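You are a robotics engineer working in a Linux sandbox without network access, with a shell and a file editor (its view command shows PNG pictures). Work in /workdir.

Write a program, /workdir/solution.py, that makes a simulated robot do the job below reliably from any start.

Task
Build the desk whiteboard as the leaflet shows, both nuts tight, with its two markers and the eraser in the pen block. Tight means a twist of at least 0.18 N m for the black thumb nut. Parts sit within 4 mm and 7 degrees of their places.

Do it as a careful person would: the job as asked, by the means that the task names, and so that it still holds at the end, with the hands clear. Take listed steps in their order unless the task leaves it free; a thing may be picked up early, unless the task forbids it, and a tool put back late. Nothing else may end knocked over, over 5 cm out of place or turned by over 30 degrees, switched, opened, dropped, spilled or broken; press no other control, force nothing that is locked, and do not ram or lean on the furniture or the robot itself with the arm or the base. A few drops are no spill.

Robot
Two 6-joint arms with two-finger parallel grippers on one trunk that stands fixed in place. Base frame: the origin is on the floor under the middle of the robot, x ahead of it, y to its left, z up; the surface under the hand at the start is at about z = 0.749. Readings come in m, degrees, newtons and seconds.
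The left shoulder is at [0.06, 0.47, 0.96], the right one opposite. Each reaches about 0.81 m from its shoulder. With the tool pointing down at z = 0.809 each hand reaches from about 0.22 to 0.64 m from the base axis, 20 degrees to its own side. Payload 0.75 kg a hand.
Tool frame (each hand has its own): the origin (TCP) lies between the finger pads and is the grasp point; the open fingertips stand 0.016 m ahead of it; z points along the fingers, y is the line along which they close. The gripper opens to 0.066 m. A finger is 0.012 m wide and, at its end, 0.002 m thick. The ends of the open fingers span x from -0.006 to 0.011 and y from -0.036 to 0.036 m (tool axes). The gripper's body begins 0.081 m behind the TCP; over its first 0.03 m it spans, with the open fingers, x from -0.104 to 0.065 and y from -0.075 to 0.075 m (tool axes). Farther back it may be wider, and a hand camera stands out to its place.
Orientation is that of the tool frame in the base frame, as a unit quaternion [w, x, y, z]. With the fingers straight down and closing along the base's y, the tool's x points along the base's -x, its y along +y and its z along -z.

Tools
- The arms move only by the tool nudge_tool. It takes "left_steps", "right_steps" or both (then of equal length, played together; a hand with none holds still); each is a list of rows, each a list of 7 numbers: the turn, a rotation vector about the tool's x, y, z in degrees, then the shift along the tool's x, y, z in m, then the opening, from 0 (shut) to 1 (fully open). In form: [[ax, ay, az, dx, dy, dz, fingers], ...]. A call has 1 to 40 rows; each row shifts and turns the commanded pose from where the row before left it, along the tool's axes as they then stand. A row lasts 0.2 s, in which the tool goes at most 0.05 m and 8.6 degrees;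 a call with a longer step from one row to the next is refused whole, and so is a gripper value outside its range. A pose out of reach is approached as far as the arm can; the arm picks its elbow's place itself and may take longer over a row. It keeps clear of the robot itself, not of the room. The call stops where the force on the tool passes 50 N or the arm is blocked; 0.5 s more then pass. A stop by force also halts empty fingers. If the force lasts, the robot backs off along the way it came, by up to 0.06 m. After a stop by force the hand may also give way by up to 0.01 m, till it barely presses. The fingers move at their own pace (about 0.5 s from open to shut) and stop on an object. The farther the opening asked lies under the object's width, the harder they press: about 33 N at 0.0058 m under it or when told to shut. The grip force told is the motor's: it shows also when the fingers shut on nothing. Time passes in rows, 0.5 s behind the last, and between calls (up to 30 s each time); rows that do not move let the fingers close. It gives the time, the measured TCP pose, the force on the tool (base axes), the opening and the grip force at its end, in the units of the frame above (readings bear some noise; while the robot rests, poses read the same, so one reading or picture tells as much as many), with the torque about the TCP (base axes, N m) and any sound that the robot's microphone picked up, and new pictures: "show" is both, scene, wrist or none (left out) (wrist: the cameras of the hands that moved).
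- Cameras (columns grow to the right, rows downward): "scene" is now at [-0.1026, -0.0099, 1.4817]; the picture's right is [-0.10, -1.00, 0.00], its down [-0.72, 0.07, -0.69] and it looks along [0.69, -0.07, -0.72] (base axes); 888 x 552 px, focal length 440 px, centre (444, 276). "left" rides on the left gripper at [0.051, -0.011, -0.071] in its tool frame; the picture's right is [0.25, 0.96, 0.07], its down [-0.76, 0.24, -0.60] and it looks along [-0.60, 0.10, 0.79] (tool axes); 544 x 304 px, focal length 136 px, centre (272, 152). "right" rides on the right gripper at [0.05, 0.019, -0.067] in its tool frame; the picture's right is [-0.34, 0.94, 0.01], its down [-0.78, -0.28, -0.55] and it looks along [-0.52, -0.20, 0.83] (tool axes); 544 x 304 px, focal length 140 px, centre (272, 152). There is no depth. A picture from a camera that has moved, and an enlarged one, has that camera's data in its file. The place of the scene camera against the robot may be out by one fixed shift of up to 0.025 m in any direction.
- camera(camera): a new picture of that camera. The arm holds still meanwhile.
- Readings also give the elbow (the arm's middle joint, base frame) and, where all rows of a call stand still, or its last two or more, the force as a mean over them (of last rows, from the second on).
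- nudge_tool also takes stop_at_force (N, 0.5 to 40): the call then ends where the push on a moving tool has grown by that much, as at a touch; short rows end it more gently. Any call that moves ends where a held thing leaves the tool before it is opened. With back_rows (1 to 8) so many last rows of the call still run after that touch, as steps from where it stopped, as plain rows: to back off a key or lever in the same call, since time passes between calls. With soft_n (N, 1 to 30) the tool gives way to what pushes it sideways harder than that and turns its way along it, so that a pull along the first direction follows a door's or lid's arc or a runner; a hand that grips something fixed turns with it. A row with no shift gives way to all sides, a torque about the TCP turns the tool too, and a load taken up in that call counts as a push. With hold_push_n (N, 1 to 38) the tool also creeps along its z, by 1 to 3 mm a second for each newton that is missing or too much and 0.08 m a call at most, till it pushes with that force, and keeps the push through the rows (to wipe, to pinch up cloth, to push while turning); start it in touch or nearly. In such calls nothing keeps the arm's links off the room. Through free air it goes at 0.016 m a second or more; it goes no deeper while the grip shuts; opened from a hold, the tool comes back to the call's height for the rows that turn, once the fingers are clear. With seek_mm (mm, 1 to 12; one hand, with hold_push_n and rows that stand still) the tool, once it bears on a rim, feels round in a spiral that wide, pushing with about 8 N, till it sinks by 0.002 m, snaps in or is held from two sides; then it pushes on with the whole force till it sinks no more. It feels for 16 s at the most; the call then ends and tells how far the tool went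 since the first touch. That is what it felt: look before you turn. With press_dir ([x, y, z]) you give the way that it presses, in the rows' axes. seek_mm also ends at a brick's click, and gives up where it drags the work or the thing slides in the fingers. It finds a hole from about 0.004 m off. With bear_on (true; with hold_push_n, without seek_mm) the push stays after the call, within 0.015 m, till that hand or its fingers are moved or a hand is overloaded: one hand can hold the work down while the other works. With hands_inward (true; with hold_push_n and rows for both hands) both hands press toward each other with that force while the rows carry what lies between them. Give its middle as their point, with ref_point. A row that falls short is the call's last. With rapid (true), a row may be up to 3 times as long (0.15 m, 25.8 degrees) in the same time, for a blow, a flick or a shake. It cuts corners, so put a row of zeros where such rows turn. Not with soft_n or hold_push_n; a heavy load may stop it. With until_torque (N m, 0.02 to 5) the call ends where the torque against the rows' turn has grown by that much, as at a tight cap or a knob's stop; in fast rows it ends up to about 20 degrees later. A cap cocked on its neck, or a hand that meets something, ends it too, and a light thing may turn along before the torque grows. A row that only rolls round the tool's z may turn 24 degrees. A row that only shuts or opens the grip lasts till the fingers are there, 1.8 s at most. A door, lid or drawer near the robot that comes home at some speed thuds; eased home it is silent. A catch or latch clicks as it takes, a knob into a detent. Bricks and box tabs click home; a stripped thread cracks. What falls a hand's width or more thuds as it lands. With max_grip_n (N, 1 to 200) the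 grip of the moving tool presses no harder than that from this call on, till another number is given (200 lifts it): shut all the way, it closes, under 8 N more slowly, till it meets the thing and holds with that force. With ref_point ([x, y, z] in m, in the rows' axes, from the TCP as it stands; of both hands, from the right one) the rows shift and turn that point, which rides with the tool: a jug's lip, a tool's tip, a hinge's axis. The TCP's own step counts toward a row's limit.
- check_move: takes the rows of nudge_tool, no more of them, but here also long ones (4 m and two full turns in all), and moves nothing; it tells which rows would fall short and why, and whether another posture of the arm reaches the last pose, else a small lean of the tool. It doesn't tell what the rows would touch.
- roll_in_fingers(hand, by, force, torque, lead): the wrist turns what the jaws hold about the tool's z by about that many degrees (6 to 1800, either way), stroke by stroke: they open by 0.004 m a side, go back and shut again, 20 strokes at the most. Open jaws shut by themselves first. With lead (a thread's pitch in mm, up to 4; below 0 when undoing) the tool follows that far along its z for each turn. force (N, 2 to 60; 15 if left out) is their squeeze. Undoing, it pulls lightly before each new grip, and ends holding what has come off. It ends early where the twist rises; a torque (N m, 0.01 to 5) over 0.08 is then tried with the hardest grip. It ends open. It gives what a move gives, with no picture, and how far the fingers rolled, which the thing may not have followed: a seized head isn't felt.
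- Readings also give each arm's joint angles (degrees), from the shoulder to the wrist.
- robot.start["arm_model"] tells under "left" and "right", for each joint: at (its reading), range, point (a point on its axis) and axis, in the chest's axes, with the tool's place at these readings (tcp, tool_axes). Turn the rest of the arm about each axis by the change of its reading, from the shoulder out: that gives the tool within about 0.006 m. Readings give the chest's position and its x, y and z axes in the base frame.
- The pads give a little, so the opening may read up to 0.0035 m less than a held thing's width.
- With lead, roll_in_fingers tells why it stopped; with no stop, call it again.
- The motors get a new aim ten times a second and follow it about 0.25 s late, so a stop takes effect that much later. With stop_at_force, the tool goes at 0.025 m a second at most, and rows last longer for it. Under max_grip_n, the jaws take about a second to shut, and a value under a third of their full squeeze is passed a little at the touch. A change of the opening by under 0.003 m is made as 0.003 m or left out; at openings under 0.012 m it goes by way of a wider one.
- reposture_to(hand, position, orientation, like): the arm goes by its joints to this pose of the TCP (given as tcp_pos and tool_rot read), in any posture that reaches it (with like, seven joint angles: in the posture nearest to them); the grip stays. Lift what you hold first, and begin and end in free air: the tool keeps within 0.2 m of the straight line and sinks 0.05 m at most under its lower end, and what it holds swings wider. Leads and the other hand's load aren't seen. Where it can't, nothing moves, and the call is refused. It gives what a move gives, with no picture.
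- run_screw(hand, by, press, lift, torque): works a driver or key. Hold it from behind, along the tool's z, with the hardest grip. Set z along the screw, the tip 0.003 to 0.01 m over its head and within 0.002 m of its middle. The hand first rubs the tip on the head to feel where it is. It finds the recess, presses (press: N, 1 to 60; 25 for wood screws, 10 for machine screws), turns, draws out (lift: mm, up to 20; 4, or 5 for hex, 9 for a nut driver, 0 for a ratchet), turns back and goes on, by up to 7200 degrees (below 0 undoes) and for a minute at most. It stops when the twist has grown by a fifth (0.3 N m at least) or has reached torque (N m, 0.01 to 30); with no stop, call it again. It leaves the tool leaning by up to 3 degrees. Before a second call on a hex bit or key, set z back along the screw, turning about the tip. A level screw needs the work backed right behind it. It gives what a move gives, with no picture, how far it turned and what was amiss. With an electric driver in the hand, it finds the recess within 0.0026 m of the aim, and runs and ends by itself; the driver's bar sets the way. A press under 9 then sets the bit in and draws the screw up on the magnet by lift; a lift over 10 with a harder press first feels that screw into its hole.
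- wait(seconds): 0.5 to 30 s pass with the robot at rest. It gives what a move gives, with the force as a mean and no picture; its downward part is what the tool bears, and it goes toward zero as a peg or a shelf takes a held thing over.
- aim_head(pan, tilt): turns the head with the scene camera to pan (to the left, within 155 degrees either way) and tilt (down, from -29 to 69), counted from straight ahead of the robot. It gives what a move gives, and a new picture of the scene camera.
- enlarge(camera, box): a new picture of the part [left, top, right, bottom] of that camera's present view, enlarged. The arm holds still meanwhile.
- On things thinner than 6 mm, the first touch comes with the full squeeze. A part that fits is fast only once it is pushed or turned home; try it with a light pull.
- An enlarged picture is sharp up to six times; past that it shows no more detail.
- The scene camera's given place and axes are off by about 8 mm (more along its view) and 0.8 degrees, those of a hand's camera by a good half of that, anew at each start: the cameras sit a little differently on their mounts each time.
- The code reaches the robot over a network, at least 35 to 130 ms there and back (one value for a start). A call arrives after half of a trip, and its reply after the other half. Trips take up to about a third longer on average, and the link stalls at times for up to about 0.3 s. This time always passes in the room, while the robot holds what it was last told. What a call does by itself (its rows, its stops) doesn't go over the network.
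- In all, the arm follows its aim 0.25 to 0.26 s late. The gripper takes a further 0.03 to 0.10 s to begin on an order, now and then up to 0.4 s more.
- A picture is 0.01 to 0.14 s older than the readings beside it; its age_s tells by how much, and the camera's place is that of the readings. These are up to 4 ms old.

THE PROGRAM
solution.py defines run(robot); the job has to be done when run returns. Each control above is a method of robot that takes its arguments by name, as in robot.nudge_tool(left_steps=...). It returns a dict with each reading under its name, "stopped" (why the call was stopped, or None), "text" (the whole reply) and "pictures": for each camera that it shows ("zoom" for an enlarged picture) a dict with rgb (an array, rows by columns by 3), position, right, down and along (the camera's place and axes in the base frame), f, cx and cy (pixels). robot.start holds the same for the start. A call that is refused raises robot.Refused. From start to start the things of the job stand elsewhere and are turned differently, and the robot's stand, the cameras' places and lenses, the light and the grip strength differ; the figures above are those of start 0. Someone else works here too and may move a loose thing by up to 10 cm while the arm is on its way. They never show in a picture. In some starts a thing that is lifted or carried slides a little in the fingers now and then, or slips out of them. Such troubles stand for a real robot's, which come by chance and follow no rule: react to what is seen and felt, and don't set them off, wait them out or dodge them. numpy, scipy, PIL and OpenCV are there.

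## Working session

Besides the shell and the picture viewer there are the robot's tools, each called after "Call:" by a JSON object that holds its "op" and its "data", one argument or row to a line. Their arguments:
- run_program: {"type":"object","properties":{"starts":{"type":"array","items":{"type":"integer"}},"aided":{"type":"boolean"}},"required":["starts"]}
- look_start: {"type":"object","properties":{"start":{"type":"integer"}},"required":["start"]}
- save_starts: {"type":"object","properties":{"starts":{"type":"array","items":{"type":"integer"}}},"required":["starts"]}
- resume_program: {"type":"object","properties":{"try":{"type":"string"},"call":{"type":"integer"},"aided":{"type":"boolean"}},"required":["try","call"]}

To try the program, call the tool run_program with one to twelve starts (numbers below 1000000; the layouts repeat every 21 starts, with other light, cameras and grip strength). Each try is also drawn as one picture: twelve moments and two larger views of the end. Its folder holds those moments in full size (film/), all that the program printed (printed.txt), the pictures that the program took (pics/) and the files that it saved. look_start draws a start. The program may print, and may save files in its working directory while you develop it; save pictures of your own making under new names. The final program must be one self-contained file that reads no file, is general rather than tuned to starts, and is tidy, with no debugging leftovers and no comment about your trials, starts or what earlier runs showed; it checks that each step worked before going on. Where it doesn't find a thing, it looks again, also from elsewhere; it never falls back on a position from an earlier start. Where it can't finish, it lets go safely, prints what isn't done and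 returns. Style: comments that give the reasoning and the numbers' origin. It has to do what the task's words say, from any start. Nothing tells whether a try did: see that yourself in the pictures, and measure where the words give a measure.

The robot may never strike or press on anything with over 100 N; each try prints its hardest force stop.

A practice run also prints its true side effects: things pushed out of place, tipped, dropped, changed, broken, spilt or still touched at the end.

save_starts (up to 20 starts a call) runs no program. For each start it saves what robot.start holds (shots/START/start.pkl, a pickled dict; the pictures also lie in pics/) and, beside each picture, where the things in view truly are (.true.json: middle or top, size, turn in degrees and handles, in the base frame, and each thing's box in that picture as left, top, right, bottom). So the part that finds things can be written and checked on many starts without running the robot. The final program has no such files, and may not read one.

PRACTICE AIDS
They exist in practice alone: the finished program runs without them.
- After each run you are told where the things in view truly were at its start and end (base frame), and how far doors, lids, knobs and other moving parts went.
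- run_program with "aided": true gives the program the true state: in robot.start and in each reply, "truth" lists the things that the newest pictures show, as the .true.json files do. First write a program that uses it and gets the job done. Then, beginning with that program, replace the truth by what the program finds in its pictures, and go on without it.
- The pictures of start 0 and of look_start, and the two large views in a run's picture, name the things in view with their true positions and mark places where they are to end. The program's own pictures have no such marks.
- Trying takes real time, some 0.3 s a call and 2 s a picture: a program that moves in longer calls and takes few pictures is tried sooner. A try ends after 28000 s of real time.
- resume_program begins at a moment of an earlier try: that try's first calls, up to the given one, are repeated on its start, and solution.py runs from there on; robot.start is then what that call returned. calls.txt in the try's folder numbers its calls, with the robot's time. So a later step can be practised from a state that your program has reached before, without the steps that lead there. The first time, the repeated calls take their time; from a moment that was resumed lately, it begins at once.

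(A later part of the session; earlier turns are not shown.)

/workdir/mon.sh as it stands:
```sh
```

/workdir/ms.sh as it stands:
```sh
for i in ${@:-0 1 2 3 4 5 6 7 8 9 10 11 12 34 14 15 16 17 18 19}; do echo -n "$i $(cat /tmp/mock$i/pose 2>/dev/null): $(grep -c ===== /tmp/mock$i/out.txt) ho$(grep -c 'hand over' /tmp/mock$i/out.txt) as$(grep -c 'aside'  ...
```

Call:
{"op": "run_program", "data": {
  "starts": [112,127,117,123,119,124,105,113]
}}

```text
start 112: the program ran to its end; ended at 2414 s after 1440 calls; force stops 0; side effects: none; picture: runs/037_start112/film.png
truly, at the start (base frame, m): grooved post middle [0.581, 0.335, 0.853], turned 107.0 degrees; grooved post middle [0.508, 0.357, 0.853], turned -176.0 degrees; cross rail middle [0.492, 0.299, 0.765], turned -176.0 degrees; cork strip middle [0.532, -0.217, 0.766], turned -177.0 degrees; cross rail middle [0.485, 0.258, 0.765], turned -169.0 degrees; white panel middle [0.53, -0.296, 0.799], turned 23.0 degrees; top bar middle [0.492, 0.203, 0.764], turned -167.0 degrees; yellow sign middle [0.399, -0.147, 0.77], turned 94.0 degrees; pen block middle [0.381, 0.024, 0.762], turned 111.0 degrees; slim blue marker middle [0.432, 0.352, 0.806], turned 46.0 degrees; slim red marker middle [0.37, 0.348, 0.806], turned 144.0 degrees; green eraser middle [0.693, -0.182, 0.761], turned -40.0 degrees; black thumb nut middle [0.495, -0.183, 0.756], turned 102.0 degrees; black thumb nut middle [0.435, -0.139, 0.756], turned 177.0 degrees; framing board middle [0.51, 0.023, 0.758], turned -86.0 degrees; memo board foot middle [0.567, 0.026, 0.769], turned -86.0 degrees
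truly, at the end (base frame, m): grooved post middle [0.608, -0.085, 0.868], turned -89.0 degrees; grooved post middle [0.593, 0.144, 0.868], turned 91.0 degrees; cross rail middle [0.601, 0.03, 0.842], turned -86.0 degrees; cork strip middle [0.601, 0.029, 0.819], turned -86.0 degrees; cross rail middle [0.601, 0.03, 0.796], turned 94.0 degrees; white panel middle [0.601, 0.03, 0.899], turned 94.0 degrees; top bar middle [0.6, 0.03, 0.955], turned 94.0 degrees; yellow sign middle [0.601, 0.031, 0.969], turned 94.0 degrees; pen block middle [0.534, 0.025, 0.777], turned -86.0 degrees; slim blue marker middle [0.432, 0.352, 0.806], turned 46.0 degrees; slim red marker middle [0.37, 0.348, 0.806], turned 144.0 degrees; green eraser middle [0.724, -0.122, 0.756], turned -70.0 degrees; black thumb nut middle [0.593, 0.147, 0.968], turned 123.0 degrees; black thumb nut middle [0.608, -0.088, 0.968], turned 85.0 degrees

start 127: the program ran to its end; ended at 2238 s after 1426 calls; force stops 0; side effects: none; picture: runs/037_start127/film.png
truly, at the start (base frame, m): grooved post middle [0.583, 0.321, 0.854], turned 177.0 degrees; grooved post middle [0.533, 0.315, 0.854], turned 179.0 degrees; cross rail middle [0.525, 0.257, 0.767], turned 1.0 degrees; cork strip middle [0.503, -0.267, 0.768], turned 179.0 degrees; cross rail middle [0.524, 0.212, 0.767], turned -177.0 degrees; white panel middle [0.491, -0.328, 0.801], turned 17.0 degrees; top bar middle [0.518, 0.177, 0.766], turned -174.0 degrees; yellow sign middle [0.561, -0.397, 0.76], turned 22.0 degrees; pen block middle [0.403, 0.007, 0.765], turned 100.0 degrees; slim blue marker middle [0.397, 0.318, 0.808], turned -75.0 degrees; slim red marker middle [0.458, 0.316, 0.808], turned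 166.0 degrees; green eraser middle [0.588, -0.216, 0.766], turned 119.0 degrees; black thumb nut middle [0.46, -0.071, 0.758], turned 75.0 degrees; black thumb nut middle [0.471, 0.034, 0.758], turned -40.0 degrees; framing board middle [0.508, -0.013, 0.76], turned -91.0 degrees; memo board foot middle [0.564, -0.015, 0.771], turned -91.0 degrees
truly, at the end (base frame, m): grooved post middle [0.595, -0.128, 0.869], turned -94.0 degrees; grooved post middle [0.599, 0.098, 0.869], turned 90.0 degrees; cross rail middle [0.597, -0.015, 0.797], turned -91.0 degrees; cork strip middle [0.597, -0.015, 0.82], turned -91.0 degrees; cross rail middle [0.597, -0.015, 0.843], turned 89.0 degrees; white panel middle [0.597, -0.015, 0.899], turned 89.0 degrees; top bar middle [0.597, -0.015, 0.955], turned 89.0 degrees; yellow sign middle [0.598, -0.015, 0.968], turned 89.0 degrees; pen block middle [0.53, -0.014, 0.78], turned -91.0 degrees; slim blue marker middle [0.532, 0.038, 0.823], turned -161.0 degrees; slim red marker middle [0.531, 0.001, 0.823], turned 118.0 degrees; green eraser middle [0.53, -0.051, 0.796], turned 89.0 degrees; black thumb nut middle [0.594, -0.131, 0.967], turned 83.0 degrees; black thumb nut middle [0.599, 0.1, 0.967], turned -40.0 degrees

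start 117: the program ran to its end; ended at 2141 s after 1401 calls; force stops 0; side effects: none; picture: runs/037_start117/film.png
truly, at the start (base frame, m): grooved post middle [0.463, 0.276, 0.867], turned -83.0 degrees; grooved post middle [0.388, 0.268, 0.867], turned 4.0 degrees; cross rail middle [0.371, 0.229, 0.776], turned 179.0 degrees; cork strip middle [0.429, -0.317, 0.78], turned 6.0 degrees; cross rail middle [0.396, 0.164, 0.78], turned -169.0 degrees; white panel middle [0.435, -0.378, 0.813], turned 166.0 degrees; top bar middle [0.379, 0.128, 0.779], turned -167.0 degrees; yellow sign middle [0.327, -0.055, 0.781], turned 76.0 degrees; pen block middle [0.233, -0.021, 0.775], turned -94.0 degrees; slim blue marker middle [0.313, 0.261, 0.82], turned 6.0 degrees; slim red marker middle [0.252, 0.254, 0.82], turned 127.0 degrees; green eraser middle [0.405, -0.447, 0.775], turned 57.0 degrees; black thumb nut middle [0.364, -0.139, 0.771], turned -7.0 degrees; black thumb nut middle [0.383, -0.234, 0.771], turned 19.0 degrees; framing board middle [0.403, -0.063, 0.773], turned -84.0 degrees; memo board foot middle [0.459, -0.057, 0.784], turned -84.0 degrees
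truly, at the end (base frame, m): grooved post middle [0.506, -0.166, 0.882], turned -86.0 degrees; grooved post middle [0.482, 0.059, 0.882], turned 94.0 degrees; cross rail middle [0.494, -0.053, 0.81], turned -84.0 degrees; cork strip middle [0.494, -0.053, 0.833], turned -84.0 degrees; cross rail middle [0.494, -0.053, 0.856], turned 96.0 degrees; white panel middle [0.494, -0.053, 0.912], turned -84.0 degrees; top bar middle [0.494, -0.054, 0.968], turned 96.0 degrees; yellow sign middle [0.494, -0.054, 0.982], turned 96.0 degrees; pen block middle [0.427, -0.061, 0.792], turned -84.0 degrees; slim blue marker middle [0.422, -0.009, 0.836], turned 111.0 degrees; slim red marker middle [0.426, -0.046, 0.836], turned 103.0 degrees; green eraser middle [0.432, -0.098, 0.809], turned 96.0 degrees; black thumb nut middle [0.481, 0.062, 0.981], turned -128.0 degrees; black thumb nut middle [0.506, -0.169, 0.981], turned -32.0 degrees; plus key middle [0.463, 0.7, 0.771], slid to -0.0 (shut 0.0, open 0.002); small whiteboard middle [0.542, 0.494, 0.759], turned -81.0 degrees
truly, parts that move: plus key slides from 0 (shut) to 2 (open) mm: -0 at the start, -0 to -0 on the way, -0 at the end

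start 123: the program ran to its end; ended at 2232 s after 1548 calls; force stops 0; side effects: none; picture: runs/037_start123/film.png
truly, at the start (base frame, m): grooved post middle [0.486, 0.329, 0.857], turned 98.0 degrees; grooved post middle [0.383, 0.316, 0.857], turned -178.0 degrees; cross rail middle [0.391, 0.264, 0.767], turned -168.0 degrees; cork strip middle [0.456, -0.28, 0.768], turned -174.0 degrees; cross rail middle [0.395, 0.225, 0.767], turned -166.0 degrees; white panel middle [0.462, -0.343, 0.802], turned -174.0 degrees; top bar middle [0.413, 0.153, 0.766], turned -172.0 degrees; yellow sign middle [0.277, -0.035, 0.757], turned -99.0 degrees; pen block middle [0.367, 0.023, 0.764], turned -86.0 degrees; slim blue marker middle [0.332, 0.312, 0.809], turned -124.0 degrees; slim red marker middle [0.269, 0.305, 0.809], turned 23.0 degrees; green eraser middle [0.308, -0.34, 0.766], turned -166.0 degrees; black thumb nut middle [0.609, -0.156, 0.751], turned -10.0 degrees; framing board middle [0.427, -0.019, 0.76], turned -84.0 degrees; memo board foot middle [0.485, -0.013, 0.771], turned -84.0 degrees; whiteboard leaflet middle [0.706, 0.132, 0.875], turned -81.0 degrees
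truly, at the end (base frame, m): grooved post middle [0.531, -0.125, 0.873], turned -86.0 degrees; grooved post middle [0.506, 0.107, 0.873], turned 94.0 degrees; cross rail middle [0.519, -0.01, 0.846], turned -84.0 degrees; cork strip middle [0.519, -0.009, 0.822], turned -84.0 degrees; cross rail middle [0.519, -0.009, 0.798], turned -84.0 degrees; white panel middle [0.518, -0.009, 0.904], turned -84.0 degrees; top bar middle [0.519, -0.01, 0.961], turned 96.0 degrees; yellow sign middle [0.519, -0.009, 0.975], turned 97.0 degrees; pen block middle [0.451, -0.017, 0.78], turned -84.0 degrees; slim blue marker middle [0.445, 0.037, 0.825], turned -37.0 degrees; slim red marker middle [0.449, -0.001, 0.825], turned 163.0 degrees; green eraser middle [0.455, -0.055, 0.797], turned -84.0 degrees; black thumb nut middle [0.506, 0.109, 0.974], turned 59.0 degrees; black thumb nut middle [0.531, -0.128, 0.974], turned -116.0 degrees; small whiteboard middle [0.524, 0.546, 0.746], turned -77.0 degrees; plus key middle [0.431, 0.749, 0.758], slid to -0.0 (shut 0.0, open 0.002)
truly, parts that move: plus key slides from 0 (shut) to 2 (open) mm: -0 at the start, -0 to -0 on the way, -0 at the end; minus key slides from 0 (shut) to 2 (open) mm: -0 at the start, -0 to -0 on the way, -0 at the end; equals key slides from 0 (shut) to 2 (open) mm: -0 at the start, -0 to -0 on the way, -0 at the end; top desk drawer slides from 0 (shut) to 340 (open) mm: 44.2 at the start, 44.2 to 44.2 on the way, 44.2 at the end

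start 119: the program ran to its end; ended at 1137 s after 829 calls; force stops 0; side effects: none; picture: runs/037_start119/film.png
truly, at the start (base frame, m): grooved post middle [0.571, 0.266, 0.858], turned -86.0 degrees; grooved post middle [0.495, 0.261, 0.858], turned -176.0 degrees; cross rail middle [0.475, 0.217, 0.77], turned -178.0 degrees; cork strip middle [0.507, -0.351, 0.77], turned -179.0 degrees; cross rail middle [0.462, 0.168, 0.77], turned 170.0 degrees; white panel middle [0.518, -0.392, 0.804], turned -176.0 degrees; top bar middle [0.497, 0.111, 0.769], turned -178.0 degrees; yellow sign middle [0.386, -0.243, 0.775], turned 94.0 degrees; pen block middle [0.394, -0.079, 0.767], turned -71.0 degrees; slim blue marker middle [0.357, 0.253, 0.811], turned 44.0 degrees; slim red marker middle [0.418, 0.256, 0.811], turned -128.0 degrees; green eraser middle [0.623, -0.272, 0.769], turned -166.0 degrees; black thumb nut middle [0.54, -0.461, 0.752], turned -141.0 degrees; framing board middle [0.497, -0.073, 0.763], turned -86.0 degrees; memo board foot middle [0.554, -0.069, 0.774], turned -86.0 degrees
truly, at the end (base frame, m): grooved post middle [0.596, -0.181, 0.873], turned -86.0 degrees; grooved post middle [0.579, 0.048, 0.897], turned 93.0 degrees; cross rail middle [0.589, -0.067, 0.847], turned -87.0 degrees; cork strip middle [0.591, -0.067, 0.824], turned -87.0 degrees; cross rail middle [0.592, -0.067, 0.8], turned -87.0 degrees; white panel middle [0.518, -0.392, 0.804], turned -176.0 degrees; top bar middle [0.497, 0.111, 0.769], turned -178.0 degrees; yellow sign middle [0.386, -0.243, 0.775], turned 94.0 degrees; pen block middle [0.394, -0.079, 0.767], turned -71.0 degrees; slim blue marker middle [0.357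, 0.253, 0.811], turned 44.0 degrees; slim red marker middle [0.418, 0.256, 0.811], turned -128.0 degrees; green eraser middle [0.623, -0.272, 0.769], turned -166.0 degrees; black thumb nut middle [0.54, -0.461, 0.752], turned -141.0 degrees; times key middle [0.516, 0.726, 0.761], slid to -0.0 (shut 0.0, open 0.002); minus key middle [0.495, 0.74, 0.761], slid to -0.0 (shut 0.0, open 0.002); divide key middle [0.537, 0.713, 0.761], slid to -0.0 (shut 0.0, open 0.002)
truly, parts that move: minus key slides from 0 (shut) to 2 (open) mm: -0 at the start, -0 to -0 on the way, -0 at the end; times key slides from 0 (shut) to 2 (open) mm: -0 at the start, -0 to -0 on the way, -0 at the end; plus key slides from 0 (shut) to 2 (open) mm: -0 at the start, -0 to -0 on the way, -0 at the end; top desk drawer slides from 0 (shut) to 340 (open) mm: 0 at the start, 0 to 0 on the way, 0 at the end; divide key slides from 0 (shut) to 2 (open) mm: -0 at the start, -0 to -0 on the way, -0 at the end

start 124: the program ran to its end; ended at 3486 s after 2027 calls; force stops 0; side effects: none; picture: runs/037_start124/film.png
truly, at the start (base frame, m): grooved post middle [0.639, 0.224, 0.868], turned -7.0 degrees; grooved post middle [0.561, 0.233, 0.868], turned -7.0 degrees; cross rail middle [0.519, 0.167, 0.778], turned 177.0 degrees; cork strip middle [0.477, -0.369, 0.778], turned 174.0 degrees; cross rail middle [0.53, 0.128, 0.778], turned 174.0 degrees; white panel middle [0.47, -0.433, 0.812], turned 174.0 degrees; top bar middle [0.539, 0.068, 0.777], turned 176.0 degrees; yellow sign middle [0.437, -0.392, 0.779], turned 168.0 degrees; pen block middle [0.398, -0.061, 0.775], turned -116.0 degrees; slim blue marker middle [0.42, 0.248, 0.82], turned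 27.0 degrees; slim red marker middle [0.483, 0.241, 0.82], turned 10.0 degrees; green eraser middle [0.417, -0.465, 0.777], turned -131.0 degrees; black thumb nut middle [0.641, -0.407, 0.761], turned -79.0 degrees; black thumb nut middle [0.398, -0.183, 0.768], turned 172.0 degrees; framing board middle [0.505, -0.106, 0.77], turned -96.0 degrees; memo board foot middle [0.564, -0.113, 0.782], turned -96.0 degrees
truly, at the end (base frame, m): grooved post middle [0.586, -0.234, 0.884], turned -103.0 degrees; grooved post middle [0.626, -0.003, 0.884], turned 79.0 degrees; cross rail middle [0.606, -0.119, 0.809], turned -100.0 degrees; cork strip middle [0.606, -0.119, 0.833], turned 80.0 degrees; cross rail middle [0.606, -0.118, 0.857], turned 80.0 degrees; white panel middle [0.606, -0.118, 0.915], turned 80.0 degrees; top bar middle [0.606, -0.118, 0.973], turned 80.0 degrees; yellow sign middle [0.606, -0.118, 0.987], turned -100.0 degrees; pen block middle [0.538, -0.106, 0.79], turned -100.0 degrees; slim blue marker middle [0.548, -0.052, 0.835], turned -51.0 degrees; slim red marker middle [0.541, -0.091, 0.835], turned 157.0 degrees; green eraser middle [0.532, -0.144, 0.808], turned 80.0 degrees; black thumb nut middle [0.627, 0.0, 0.986], turned -115.0 degrees; black thumb nut middle [0.585, -0.237, 0.986], turned 17.0 degrees
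truly, parts that move: plus key slides from 0 (shut) to 2 (open) mm: -0 at the start, -0 to -0 on the way, -0 at the end; top desk drawer slides from 0 (shut) to 340 (open) mm: 0 at the start, 0 to 0 on the way, 0 at the end

start 105: the program ran to its end; ended at 2027 s after 1392 calls; force stops 0; side effects: none; picture: runs/037_start105/film.png
truly, at the start (base frame, m): grooved post middle [0.455, 0.257, 0.866], turned -174.0 degrees; grooved post middle [0.388, 0.223, 0.866], turned -11.0 degrees; cross rail middle [0.363, 0.188, 0.775], turned -170.0 degrees; cork strip middle [0.423, -0.363, 0.775], turned -157.0 degrees; cross rail middle [0.381, 0.136, 0.775], turned -174.0 degrees; white panel middle [0.44, -0.421, 0.81], turned -158.0 degrees; top bar middle [0.379, 0.1, 0.774], turned -177.0 degrees; yellow sign middle [0.26, -0.253, 0.776], turned 83.0 degrees; pen block middle [0.278, -0.087, 0.772], turned -112.0 degrees; slim blue marker middle [0.234, 0.233, 0.817], turned 133.0 degrees; slim red marker middle [0.298, 0.24, 0.817], turned 20.0 degrees; green eraser middle [0.349, -0.234, 0.774], turned -154.0 degrees; black thumb nut middle [0.526, -0.278, 0.765], turned -33.0 degrees; framing board middle [0.394, -0.098, 0.767], turned -84.0 degrees; memo board foot middle [0.453, -0.091, 0.779], turned -84.0 degrees; whiteboard leaflet middle [0.715, 0.045, 0.882], turned -84.0 degrees
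truly, at the end (base frame, m): grooved post middle [0.5, -0.205, 0.882], turned -86.0 degrees; grooved post middle [0.475, 0.03, 0.882], turned 95.0 degrees; cross rail middle [0.487, -0.088, 0.806], turned 96.0 degrees; cork strip middle [0.487, -0.088, 0.83], turned 96.0 degrees; cross rail middle [0.488, -0.087, 0.855], turned -84.0 degrees; white panel middle [0.487, -0.088, 0.914], turned 96.0 degrees; top bar middle [0.488, -0.087, 0.972], turned -84.0 degrees; yellow sign middle [0.488, -0.087, 0.986], turned -84.0 degrees; pen block middle [0.418, -0.095, 0.787], turned -84.0 degrees; slim blue marker middle [0.412, -0.04, 0.833], turned 54.0 degrees; slim red marker middle [0.416, -0.079, 0.833], turned -6.0 degrees; green eraser middle [0.422, -0.133, 0.805], turned -84.0 degrees; black thumb nut middle [0.474, 0.033, 0.985], turned -23.0 degrees; black thumb nut middle [0.501, -0.208, 0.985], turned -110.0 degrees; plus key middle [0.389, 0.669, 0.765], slid to -0.0 (shut 0.0, open 0.002); minus key middle [0.414, 0.674, 0.765], slid to -0.0 (shut 0.0, open 0.002)
truly, parts that move: plus key slides from 0 (shut) to 2 (open) mm: -0 at the start, -0 to -0 on the way, -0 at the end; minus key slides from 0 (shut) to 2 (open) mm: -0 at the start, -0 to -0 on the way, -0 at the end; times key slides from 0 (shut) to 2 (open) mm: -0 at the start, -0 to -0 on the way, -0 at the end

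start 113: the program ran to its end; ended at 1908 s after 1295 calls; force stops 0; side effects: none; picture: runs/037_start113/film.png
truly, at the start (base frame, m): grooved post middle [0.511, 0.18, 0.866], turned 174.0 degrees; grooved post middle [0.432, 0.188, 0.866], turned 174.0 degrees; cross rail middle [0.406, 0.13, 0.774], turned 163.0 degrees; cork strip middle [0.351, -0.426, 0.774], turned 174.0 degrees; cross rail middle [0.408, 0.083, 0.774], turned -9.0 degrees; white panel middle [0.344, -0.491, 0.809], turned 174.0 degrees; top bar middle [0.409, 0.022, 0.773], turned 179.0 degrees; yellow sign middle [0.33, -0.097, 0.775], turned -86.0 degrees; pen block middle [0.281, -0.123, 0.771], turned 84.0 degrees; slim blue marker middle [0.352, 0.196, 0.817], turned -72.0 degrees; slim red marker middle [0.288, 0.202, 0.817], turned 151.0 degrees; green eraser middle [0.292, -0.374, 0.773], turned -43.0 degrees; black thumb nut middle [0.514, -0.28, 0.764], turned 138.0 degrees; black thumb nut middle [0.318, -0.222, 0.764], turned -16.0 degrees; framing board middle [0.377, -0.158, 0.766], turned -96.0 degrees; memo board foot middle [0.437, -0.164, 0.778], turned -96.0 degrees
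truly, at the end (base frame, m): grooved post middle [0.46, -0.286, 0.882], turned -98.0 degrees; grooved post middle [0.484, -0.048, 0.882], turned 83.0 degrees; cross rail middle [0.472, -0.167, 0.855], turned -96.0 degrees; cork strip middle [0.472, -0.167, 0.83], turned -96.0 degrees; cross rail middle [0.472, -0.167, 0.806], turned -96.0 degrees; white panel middle [0.472, -0.167, 0.914], turned 84.0 degrees; top bar middle [0.472, -0.167, 0.973], turned -95.0 degrees; yellow sign middle [0.472, -0.168, 0.987], turned -95.0 degrees; pen block middle [0.402, -0.16, 0.787], turned -96.0 degrees; slim blue marker middle [0.407, -0.104, 0.833], turned -3.0 degrees; slim red marker middle [0.404, -0.143, 0.833], turned 99.0 degrees; green eraser middle [0.398, -0.199, 0.805], turned 85.0 degrees; black thumb nut middle [0.46, -0.289, 0.986], turned 122.0 degrees; black thumb nut middle [0.484, -0.046, 0.986], turned 48.0 degrees; plus key middle [0.624, 0.592, 0.764], slid to -0.0 (shut 0.0, open 0.002); equals key middle [0.617, 0.62, 0.764], slid to -0.0 (shut 0.0, open 0.002)
truly, parts that move: plus key slides from 0 (shut) to 2 (open) mm: -0 at the start, -0 to -0 on the way, -0 at the end; equals key slides from 0 (shut) to 2 (open) mm: -0 at the start, -0 to -0 on the way, -0 at the end; top desk drawer slides from 0 (shut) to 340 (open) mm: 0 at the start, 0 to 0 on the way, 0 at the end
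```

```bash
cd /workdir; pkill -f mon.sh; for s in 112 127 117 123 119 124 105 113; do echo "--- $s"; awk '/=====/{st=$6" "$7} /SETBACK|CRASH/{print st": "$0}' runs/037_start$s/out.txt | cut -c1-170; tail -2 runs/037_start$s/printed.txt | cut -c1-200; done
```

```text
--- 112
eraser : [1341 t2230 w3479 c206] SETBACK no grip on the eraser leads to its place take:2402 < bring:2672 < build_in:2811 < step:2830 < <lambda>:2939 < persist:2902
eraser : [1357 t2259 w3515 c221] SETBACK no grip on the eraser leads to its place take:2402 < bring:2672 < build_in:2811 < step:2830 < <lambda>:2939 < persist:2902
eraser : [1372 t2287 w3549 c234] SETBACK no grip on the eraser leads to its place take:2402 < bring:2672 < build_in:2811 < step:2830 < <lambda>:2939 < persist:2902
eraser : [1387 t2313 w3583 c246] SETBACK no grip on the eraser leads to its place take:2402 < bring:2672 < build_in:2811 < step:2830 < <lambda>:2939 < persist:2902
eraser : [1405 t2346 w3626 c263] SETBACK no grip on the eraser leads to its place take:2402 < bring:2672 < build_in:2811 < step:2830 < <lambda>:2939 < persist:2902
eraser : [1422 t2378 w3659 c273] SETBACK no grip on the eraser leads to its place take:2402 < bring:2672 < build_in:2811 < step:2830 < <lambda>:2939 < persist:2902
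eraser : [1437 t2400 w3687 c282] SETBACK no grip on the eraser leads to its place take:2402 < bring:2672 < build_in:2811 < step:2830 < <lambda>:2939 < persist:2902
--- 127
--- 117
--- 123
lower rail: [355 t497 w660 c96] SETBACK the right wrist does not turn over command_any:1037 < travel:1112 < go:1424 < bring:2687 < build_in:2811 < step:2830 < <lambda>:29
--- 119
cork : [352 t507 w823 c98] SETBACK the right arm was stopped: stopped in row 7 (right hand): the held thing left the tool; the commanded pose is now the measured one heed
upper rail: [543 t754 w1211 c127] SETBACK the rail is not in its place step:2835 < <lambda>:2939 < persist:2902
upper rail: [581 t791 w1283 c135] SETBACK the right hand is caught on something go:1394 < bring:2687 < build_in:2811 < step:2830 < <lambda>:2939 < persist:2902
upper rail: [602 t816 w1329 c141] SETBACK the rail is not where it was seen inspect:1891 < fetch:2792 < step:2830 < <lambda>:2939 < persist:2902
upper rail: [660 t902 w1431 c158] SETBACK the rail is not to be found fetch:2790 < step:2830 < <lambda>:2939 < persist:2902
upper rail: [705 t970 w1498 c169] SETBACK the rail is not to be found fetch:2790 < step:2830 < <lambda>:2939 < persist:2902
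upper rail: [763 t1049 w1584 c182] SETBACK the rail is not to be found fetch:2790 < step:2830 < <lambda>:2939 < persist:2902
upper rail: [826 t1134 w1676 c197] SETBACK the rail is not to be found fetch:2790 < step:2830 < <lambda>:2939 < persist:2902
--- 124
: [58 t105 w162 c29] SETBACK the right hand is caught on something go:1394 < tour:1460 < get_bearings:2924 < <lambda>:2934 < persist:2902
left post: [189 t292 w418 c43] SETBACK the post does not go in lower:2561 < insert:2577 < bring:2695 < build_in:2811 < step:2830 < <lambda>:2939 < persist:2902
left post: [266 t405 w593 c48] SETBACK the post does not go in lower:2561 < insert:2577 < bring:2695 < step:2832 < <lambda>:2939 < persist:2902
left nut: [1374 t2413 w3693 c198] SETBACK the left arm was stopped: stopped in row 36 (left hand): the held thing left the tool; the commanded pose is now the measured on
left nut: [1425 t2548 w3918 c201] SETBACK the left arm was stopped: stopped in row 30 (left hand): the held thing left the tool; the commanded pose is now the measured on
right nut: [1594 t2808 w4340 c212] SETBACK the nut does not go in lower:2561 < insert:2577 < bring:2695 < build_in:2811 < step:2830 < <lambda>:2939 < persist:2902
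--- 105
--- 113
```

```bash
cd /workdir; ps aux | grep -v grep | grep -c mock; for k in 1 2 3; do for l in 00 01 02 03 04 05 06 07 08 09 10 11 12 34 14 15 16 17 18 19; do [ -d /tmp/mock$k$l ] && sh ms.sh $k$l; done; done 2>&1 | tr '|' '\n' | grep -v '^ *$' | cut -c1-170
```

```text
0
100 556,14,-3: 14 ho8 as1 sw 56/30 56/30 c34] 
 101 572,-57,4: 14 ho10 as0 sw 56/45 64/30 c143] 
 102 458,11,5: 14 ho5 as0 sw 120/15 80/15 c47] 
 103 560,92,-6: 14 ho8 as2 sw 72/30 48/45 c42] 
 104 557,43,-4: 14 ho7 as0 sw 64/30 40/30 c37] 
 105 528,132,-6: 14 ho6 as0 sw 104/15 48/45 c36] 
 106 577,-153,-5: 14 ho12 as1 sw 24/45 80/15 c153] 
 107 529,-22,0: 14 ho8 as1 sw 64/30 80/30 c45] 
 108 559,25,-5: 14 ho7 as1 sw 56/30 48/30 c33] 
 109 514,87,4: 14 ho6 as1 sw 112/15 64/45 c40] 
 110 570,-11,3: 14 ho8 as0 sw 40/30 48/30 c36] 
 111 457,-114,0: 14 ho5 as0 sw 64/30 136/0 c46] 
 112 452,88,4: 14 ho4 as0 sw 136/0 64/30 c38] 
 134 575,-14,1: 8 ho7 as22 sw c284] 
 [377 t718 w76 c64] SETBACK no grip on the sign leads to its place take:2402 < bring:2672 < build_in:2811 < step:2830 < <lambda>:2939 < persist:2902
114 541,-122,-1: 14 ho8 as1 sw 40/45 104/15 c147] 
 115 537,16,1: 14 ho8 as0 sw 72/30 64/30 c37] 
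 116 460,98,6: 14 ho3 as1 sw 136/0 56/30 c35] 
 117 562,-118,1: 14 ho7 as1 sw 32/45 64/15 c151] 
 118 570,116,-3: 9 ho10 as8 sw c280] 
 [356 t676 w193 c141] SETBACK no grip on the nut leads to its place take:2402 < bring:2672 < build_in:2811 < step:2830 < <lambda>:2939 < persist:2902
119 456,62,-7: 14 ho5 as0 sw 128/15 80/30 c45] 
 200 529,34,-7: 14 ho8 as1 sw 72/30 64/30 c38] 
 201 579,-4,-0: 8 ho6 as21 sw c277] 
 [336 t650 w61 c58] SETBACK no grip on the sign leads to its place take:2402 < bring:2672 < build_in:2811 < step:2830 < <lambda>:2939 < persist:2902
202 485,-32,4: 14 ho6 as1 sw 80/30 88/15 c47] 
 203 548,-62,-6: 14 ho10 as1 sw 48/45 80/30 c50] 
 204 513,79,2: 14 ho5 as0 sw 112/15 40/30 c39] 
 205 567,-97,5: 14 ho9 as0 sw 40/45 72/30 c126] 
 206 560,-48,7: 14 ho9 as1 sw 40/30 56/30 c113] 
 207 475,-17,5: 14 ho6 as1 sw 88/15 88/15 c47] 
 208 573,40,-4: 8 ho6 as22 sw c294] 
 [344 t648 w90 c88] SETBACK no grip on the sign leads to its place take:2402 < bring:2672 < build_in:2811 < step:2830 < <lambda>:2939 < persist:2902
209 476,10,3: 14 ho6 as1 sw 96/15 64/15 c42] 
 210 540,40,-1: 14 ho8 as0 sw 72/30 48/30 c38] 
 211 500,-52,-4: 14 ho7 as1 sw 56/30 112/15 c41] 
 212 518,-77,-0: 14 ho6 as0 sw 64/45 88/15 c36] 
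 234 551,-30,-3: 14 ho9 as2 sw 64/45 64/30 c50] 
 214 449,-39,-6: 14 ho5 as1 sw 80/30 136/0 c42] 
 215 567,-151,7: 14 ho10 as0 sw 48/45 80/30 c73] 
 216 568,54,-2: 14 ho9 as1 sw 64/30 56/45 c43] 
 217 559,53,3: 10 ho8 as9 sw 72/30 c202] 
 [394 t788 w82 c81] SETBACK no grip on the nut leads to its place take:2402 < bring:2672 < build_in:2811 < step:2830 < <lambda>:2939 < persist:2902
218 577,14,4: 9 ho8 as8 sw c223] 
 [329 t653 w79 c79] SETBACK no grip on the nut leads to its place take:2402 < bring:2672 < build_in:2811 < step:2830 < <lambda>:2939 < persist:2902
219 535,-77,4: 14 ho9 as1 sw 64/45 80/30 c110] 
 300 532,3,-2: 14 ho8 as1 sw 64/30 64/30 c34] 
 301 493,-105,-2: 14 ho5 as0 sw 64/45 136/0 c38] 
 302 545,47,7: 14 ho8 as0 sw 80/30 56/45 c59] 
 303 466,-40,4: 14 ho6 as1 sw 64/15 112/15 c43] 
 304 516,105,-2: 14 ho5 as1 sw 120/15 64/45 c49] 
 305 539,43,-1: 14 ho8 as0 sw 80/30 48/30 c34] 
 306 443,-75,-5: 14 ho7 as0 sw 72/30 136/0 c48] 
 307 527,37,2: 14 ho6 as1 sw 64/15 64/30 c36] 
 308 535,-0,5: 14 ho8 as1 sw 64/30 64/30 c36] 
 309 469,-146,7: 14 ho5 as1 sw 64/30 136/0 c45] 
 310 510,122,2: 14 ho5 as2 sw 128/15 48/45 c46] 
 311 457,4,2: 14 ho5 as1 sw 112/15 96/15 c40] 
 312 515,-56,1: 14 ho6 as0 sw 56/30 72/15 c34] 
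 334 500,-44,-6: 14 ho7 as1 sw 56/30 104/15 c37] 
 314 569,49,4: 10 ho8 as4 sw 72/30 c103] 
 [391 t760 w64 c64] SETBACK no hand's camera gets near enough look_at:1852 < inspect:15 < fetch:2792 < step:2830 < <lambda>:2939 < persist:2902
315 549,99,-3: 14 ho7 as0 sw 64/15 48/45 c37] 
 316 579,-149,6: 14 ho11 as0 sw 48/45 72/30 c88] 
 317 570,-103,7: 14 ho9 as2 sw 48/45 72/30 c98] 
 318 450,-29,1: 14 ho7 as2 sw 88/15 128/15 c60] 
 319 466,94,-3: 14 ho5 as0 sw 136/0 64/30 c37] 
```

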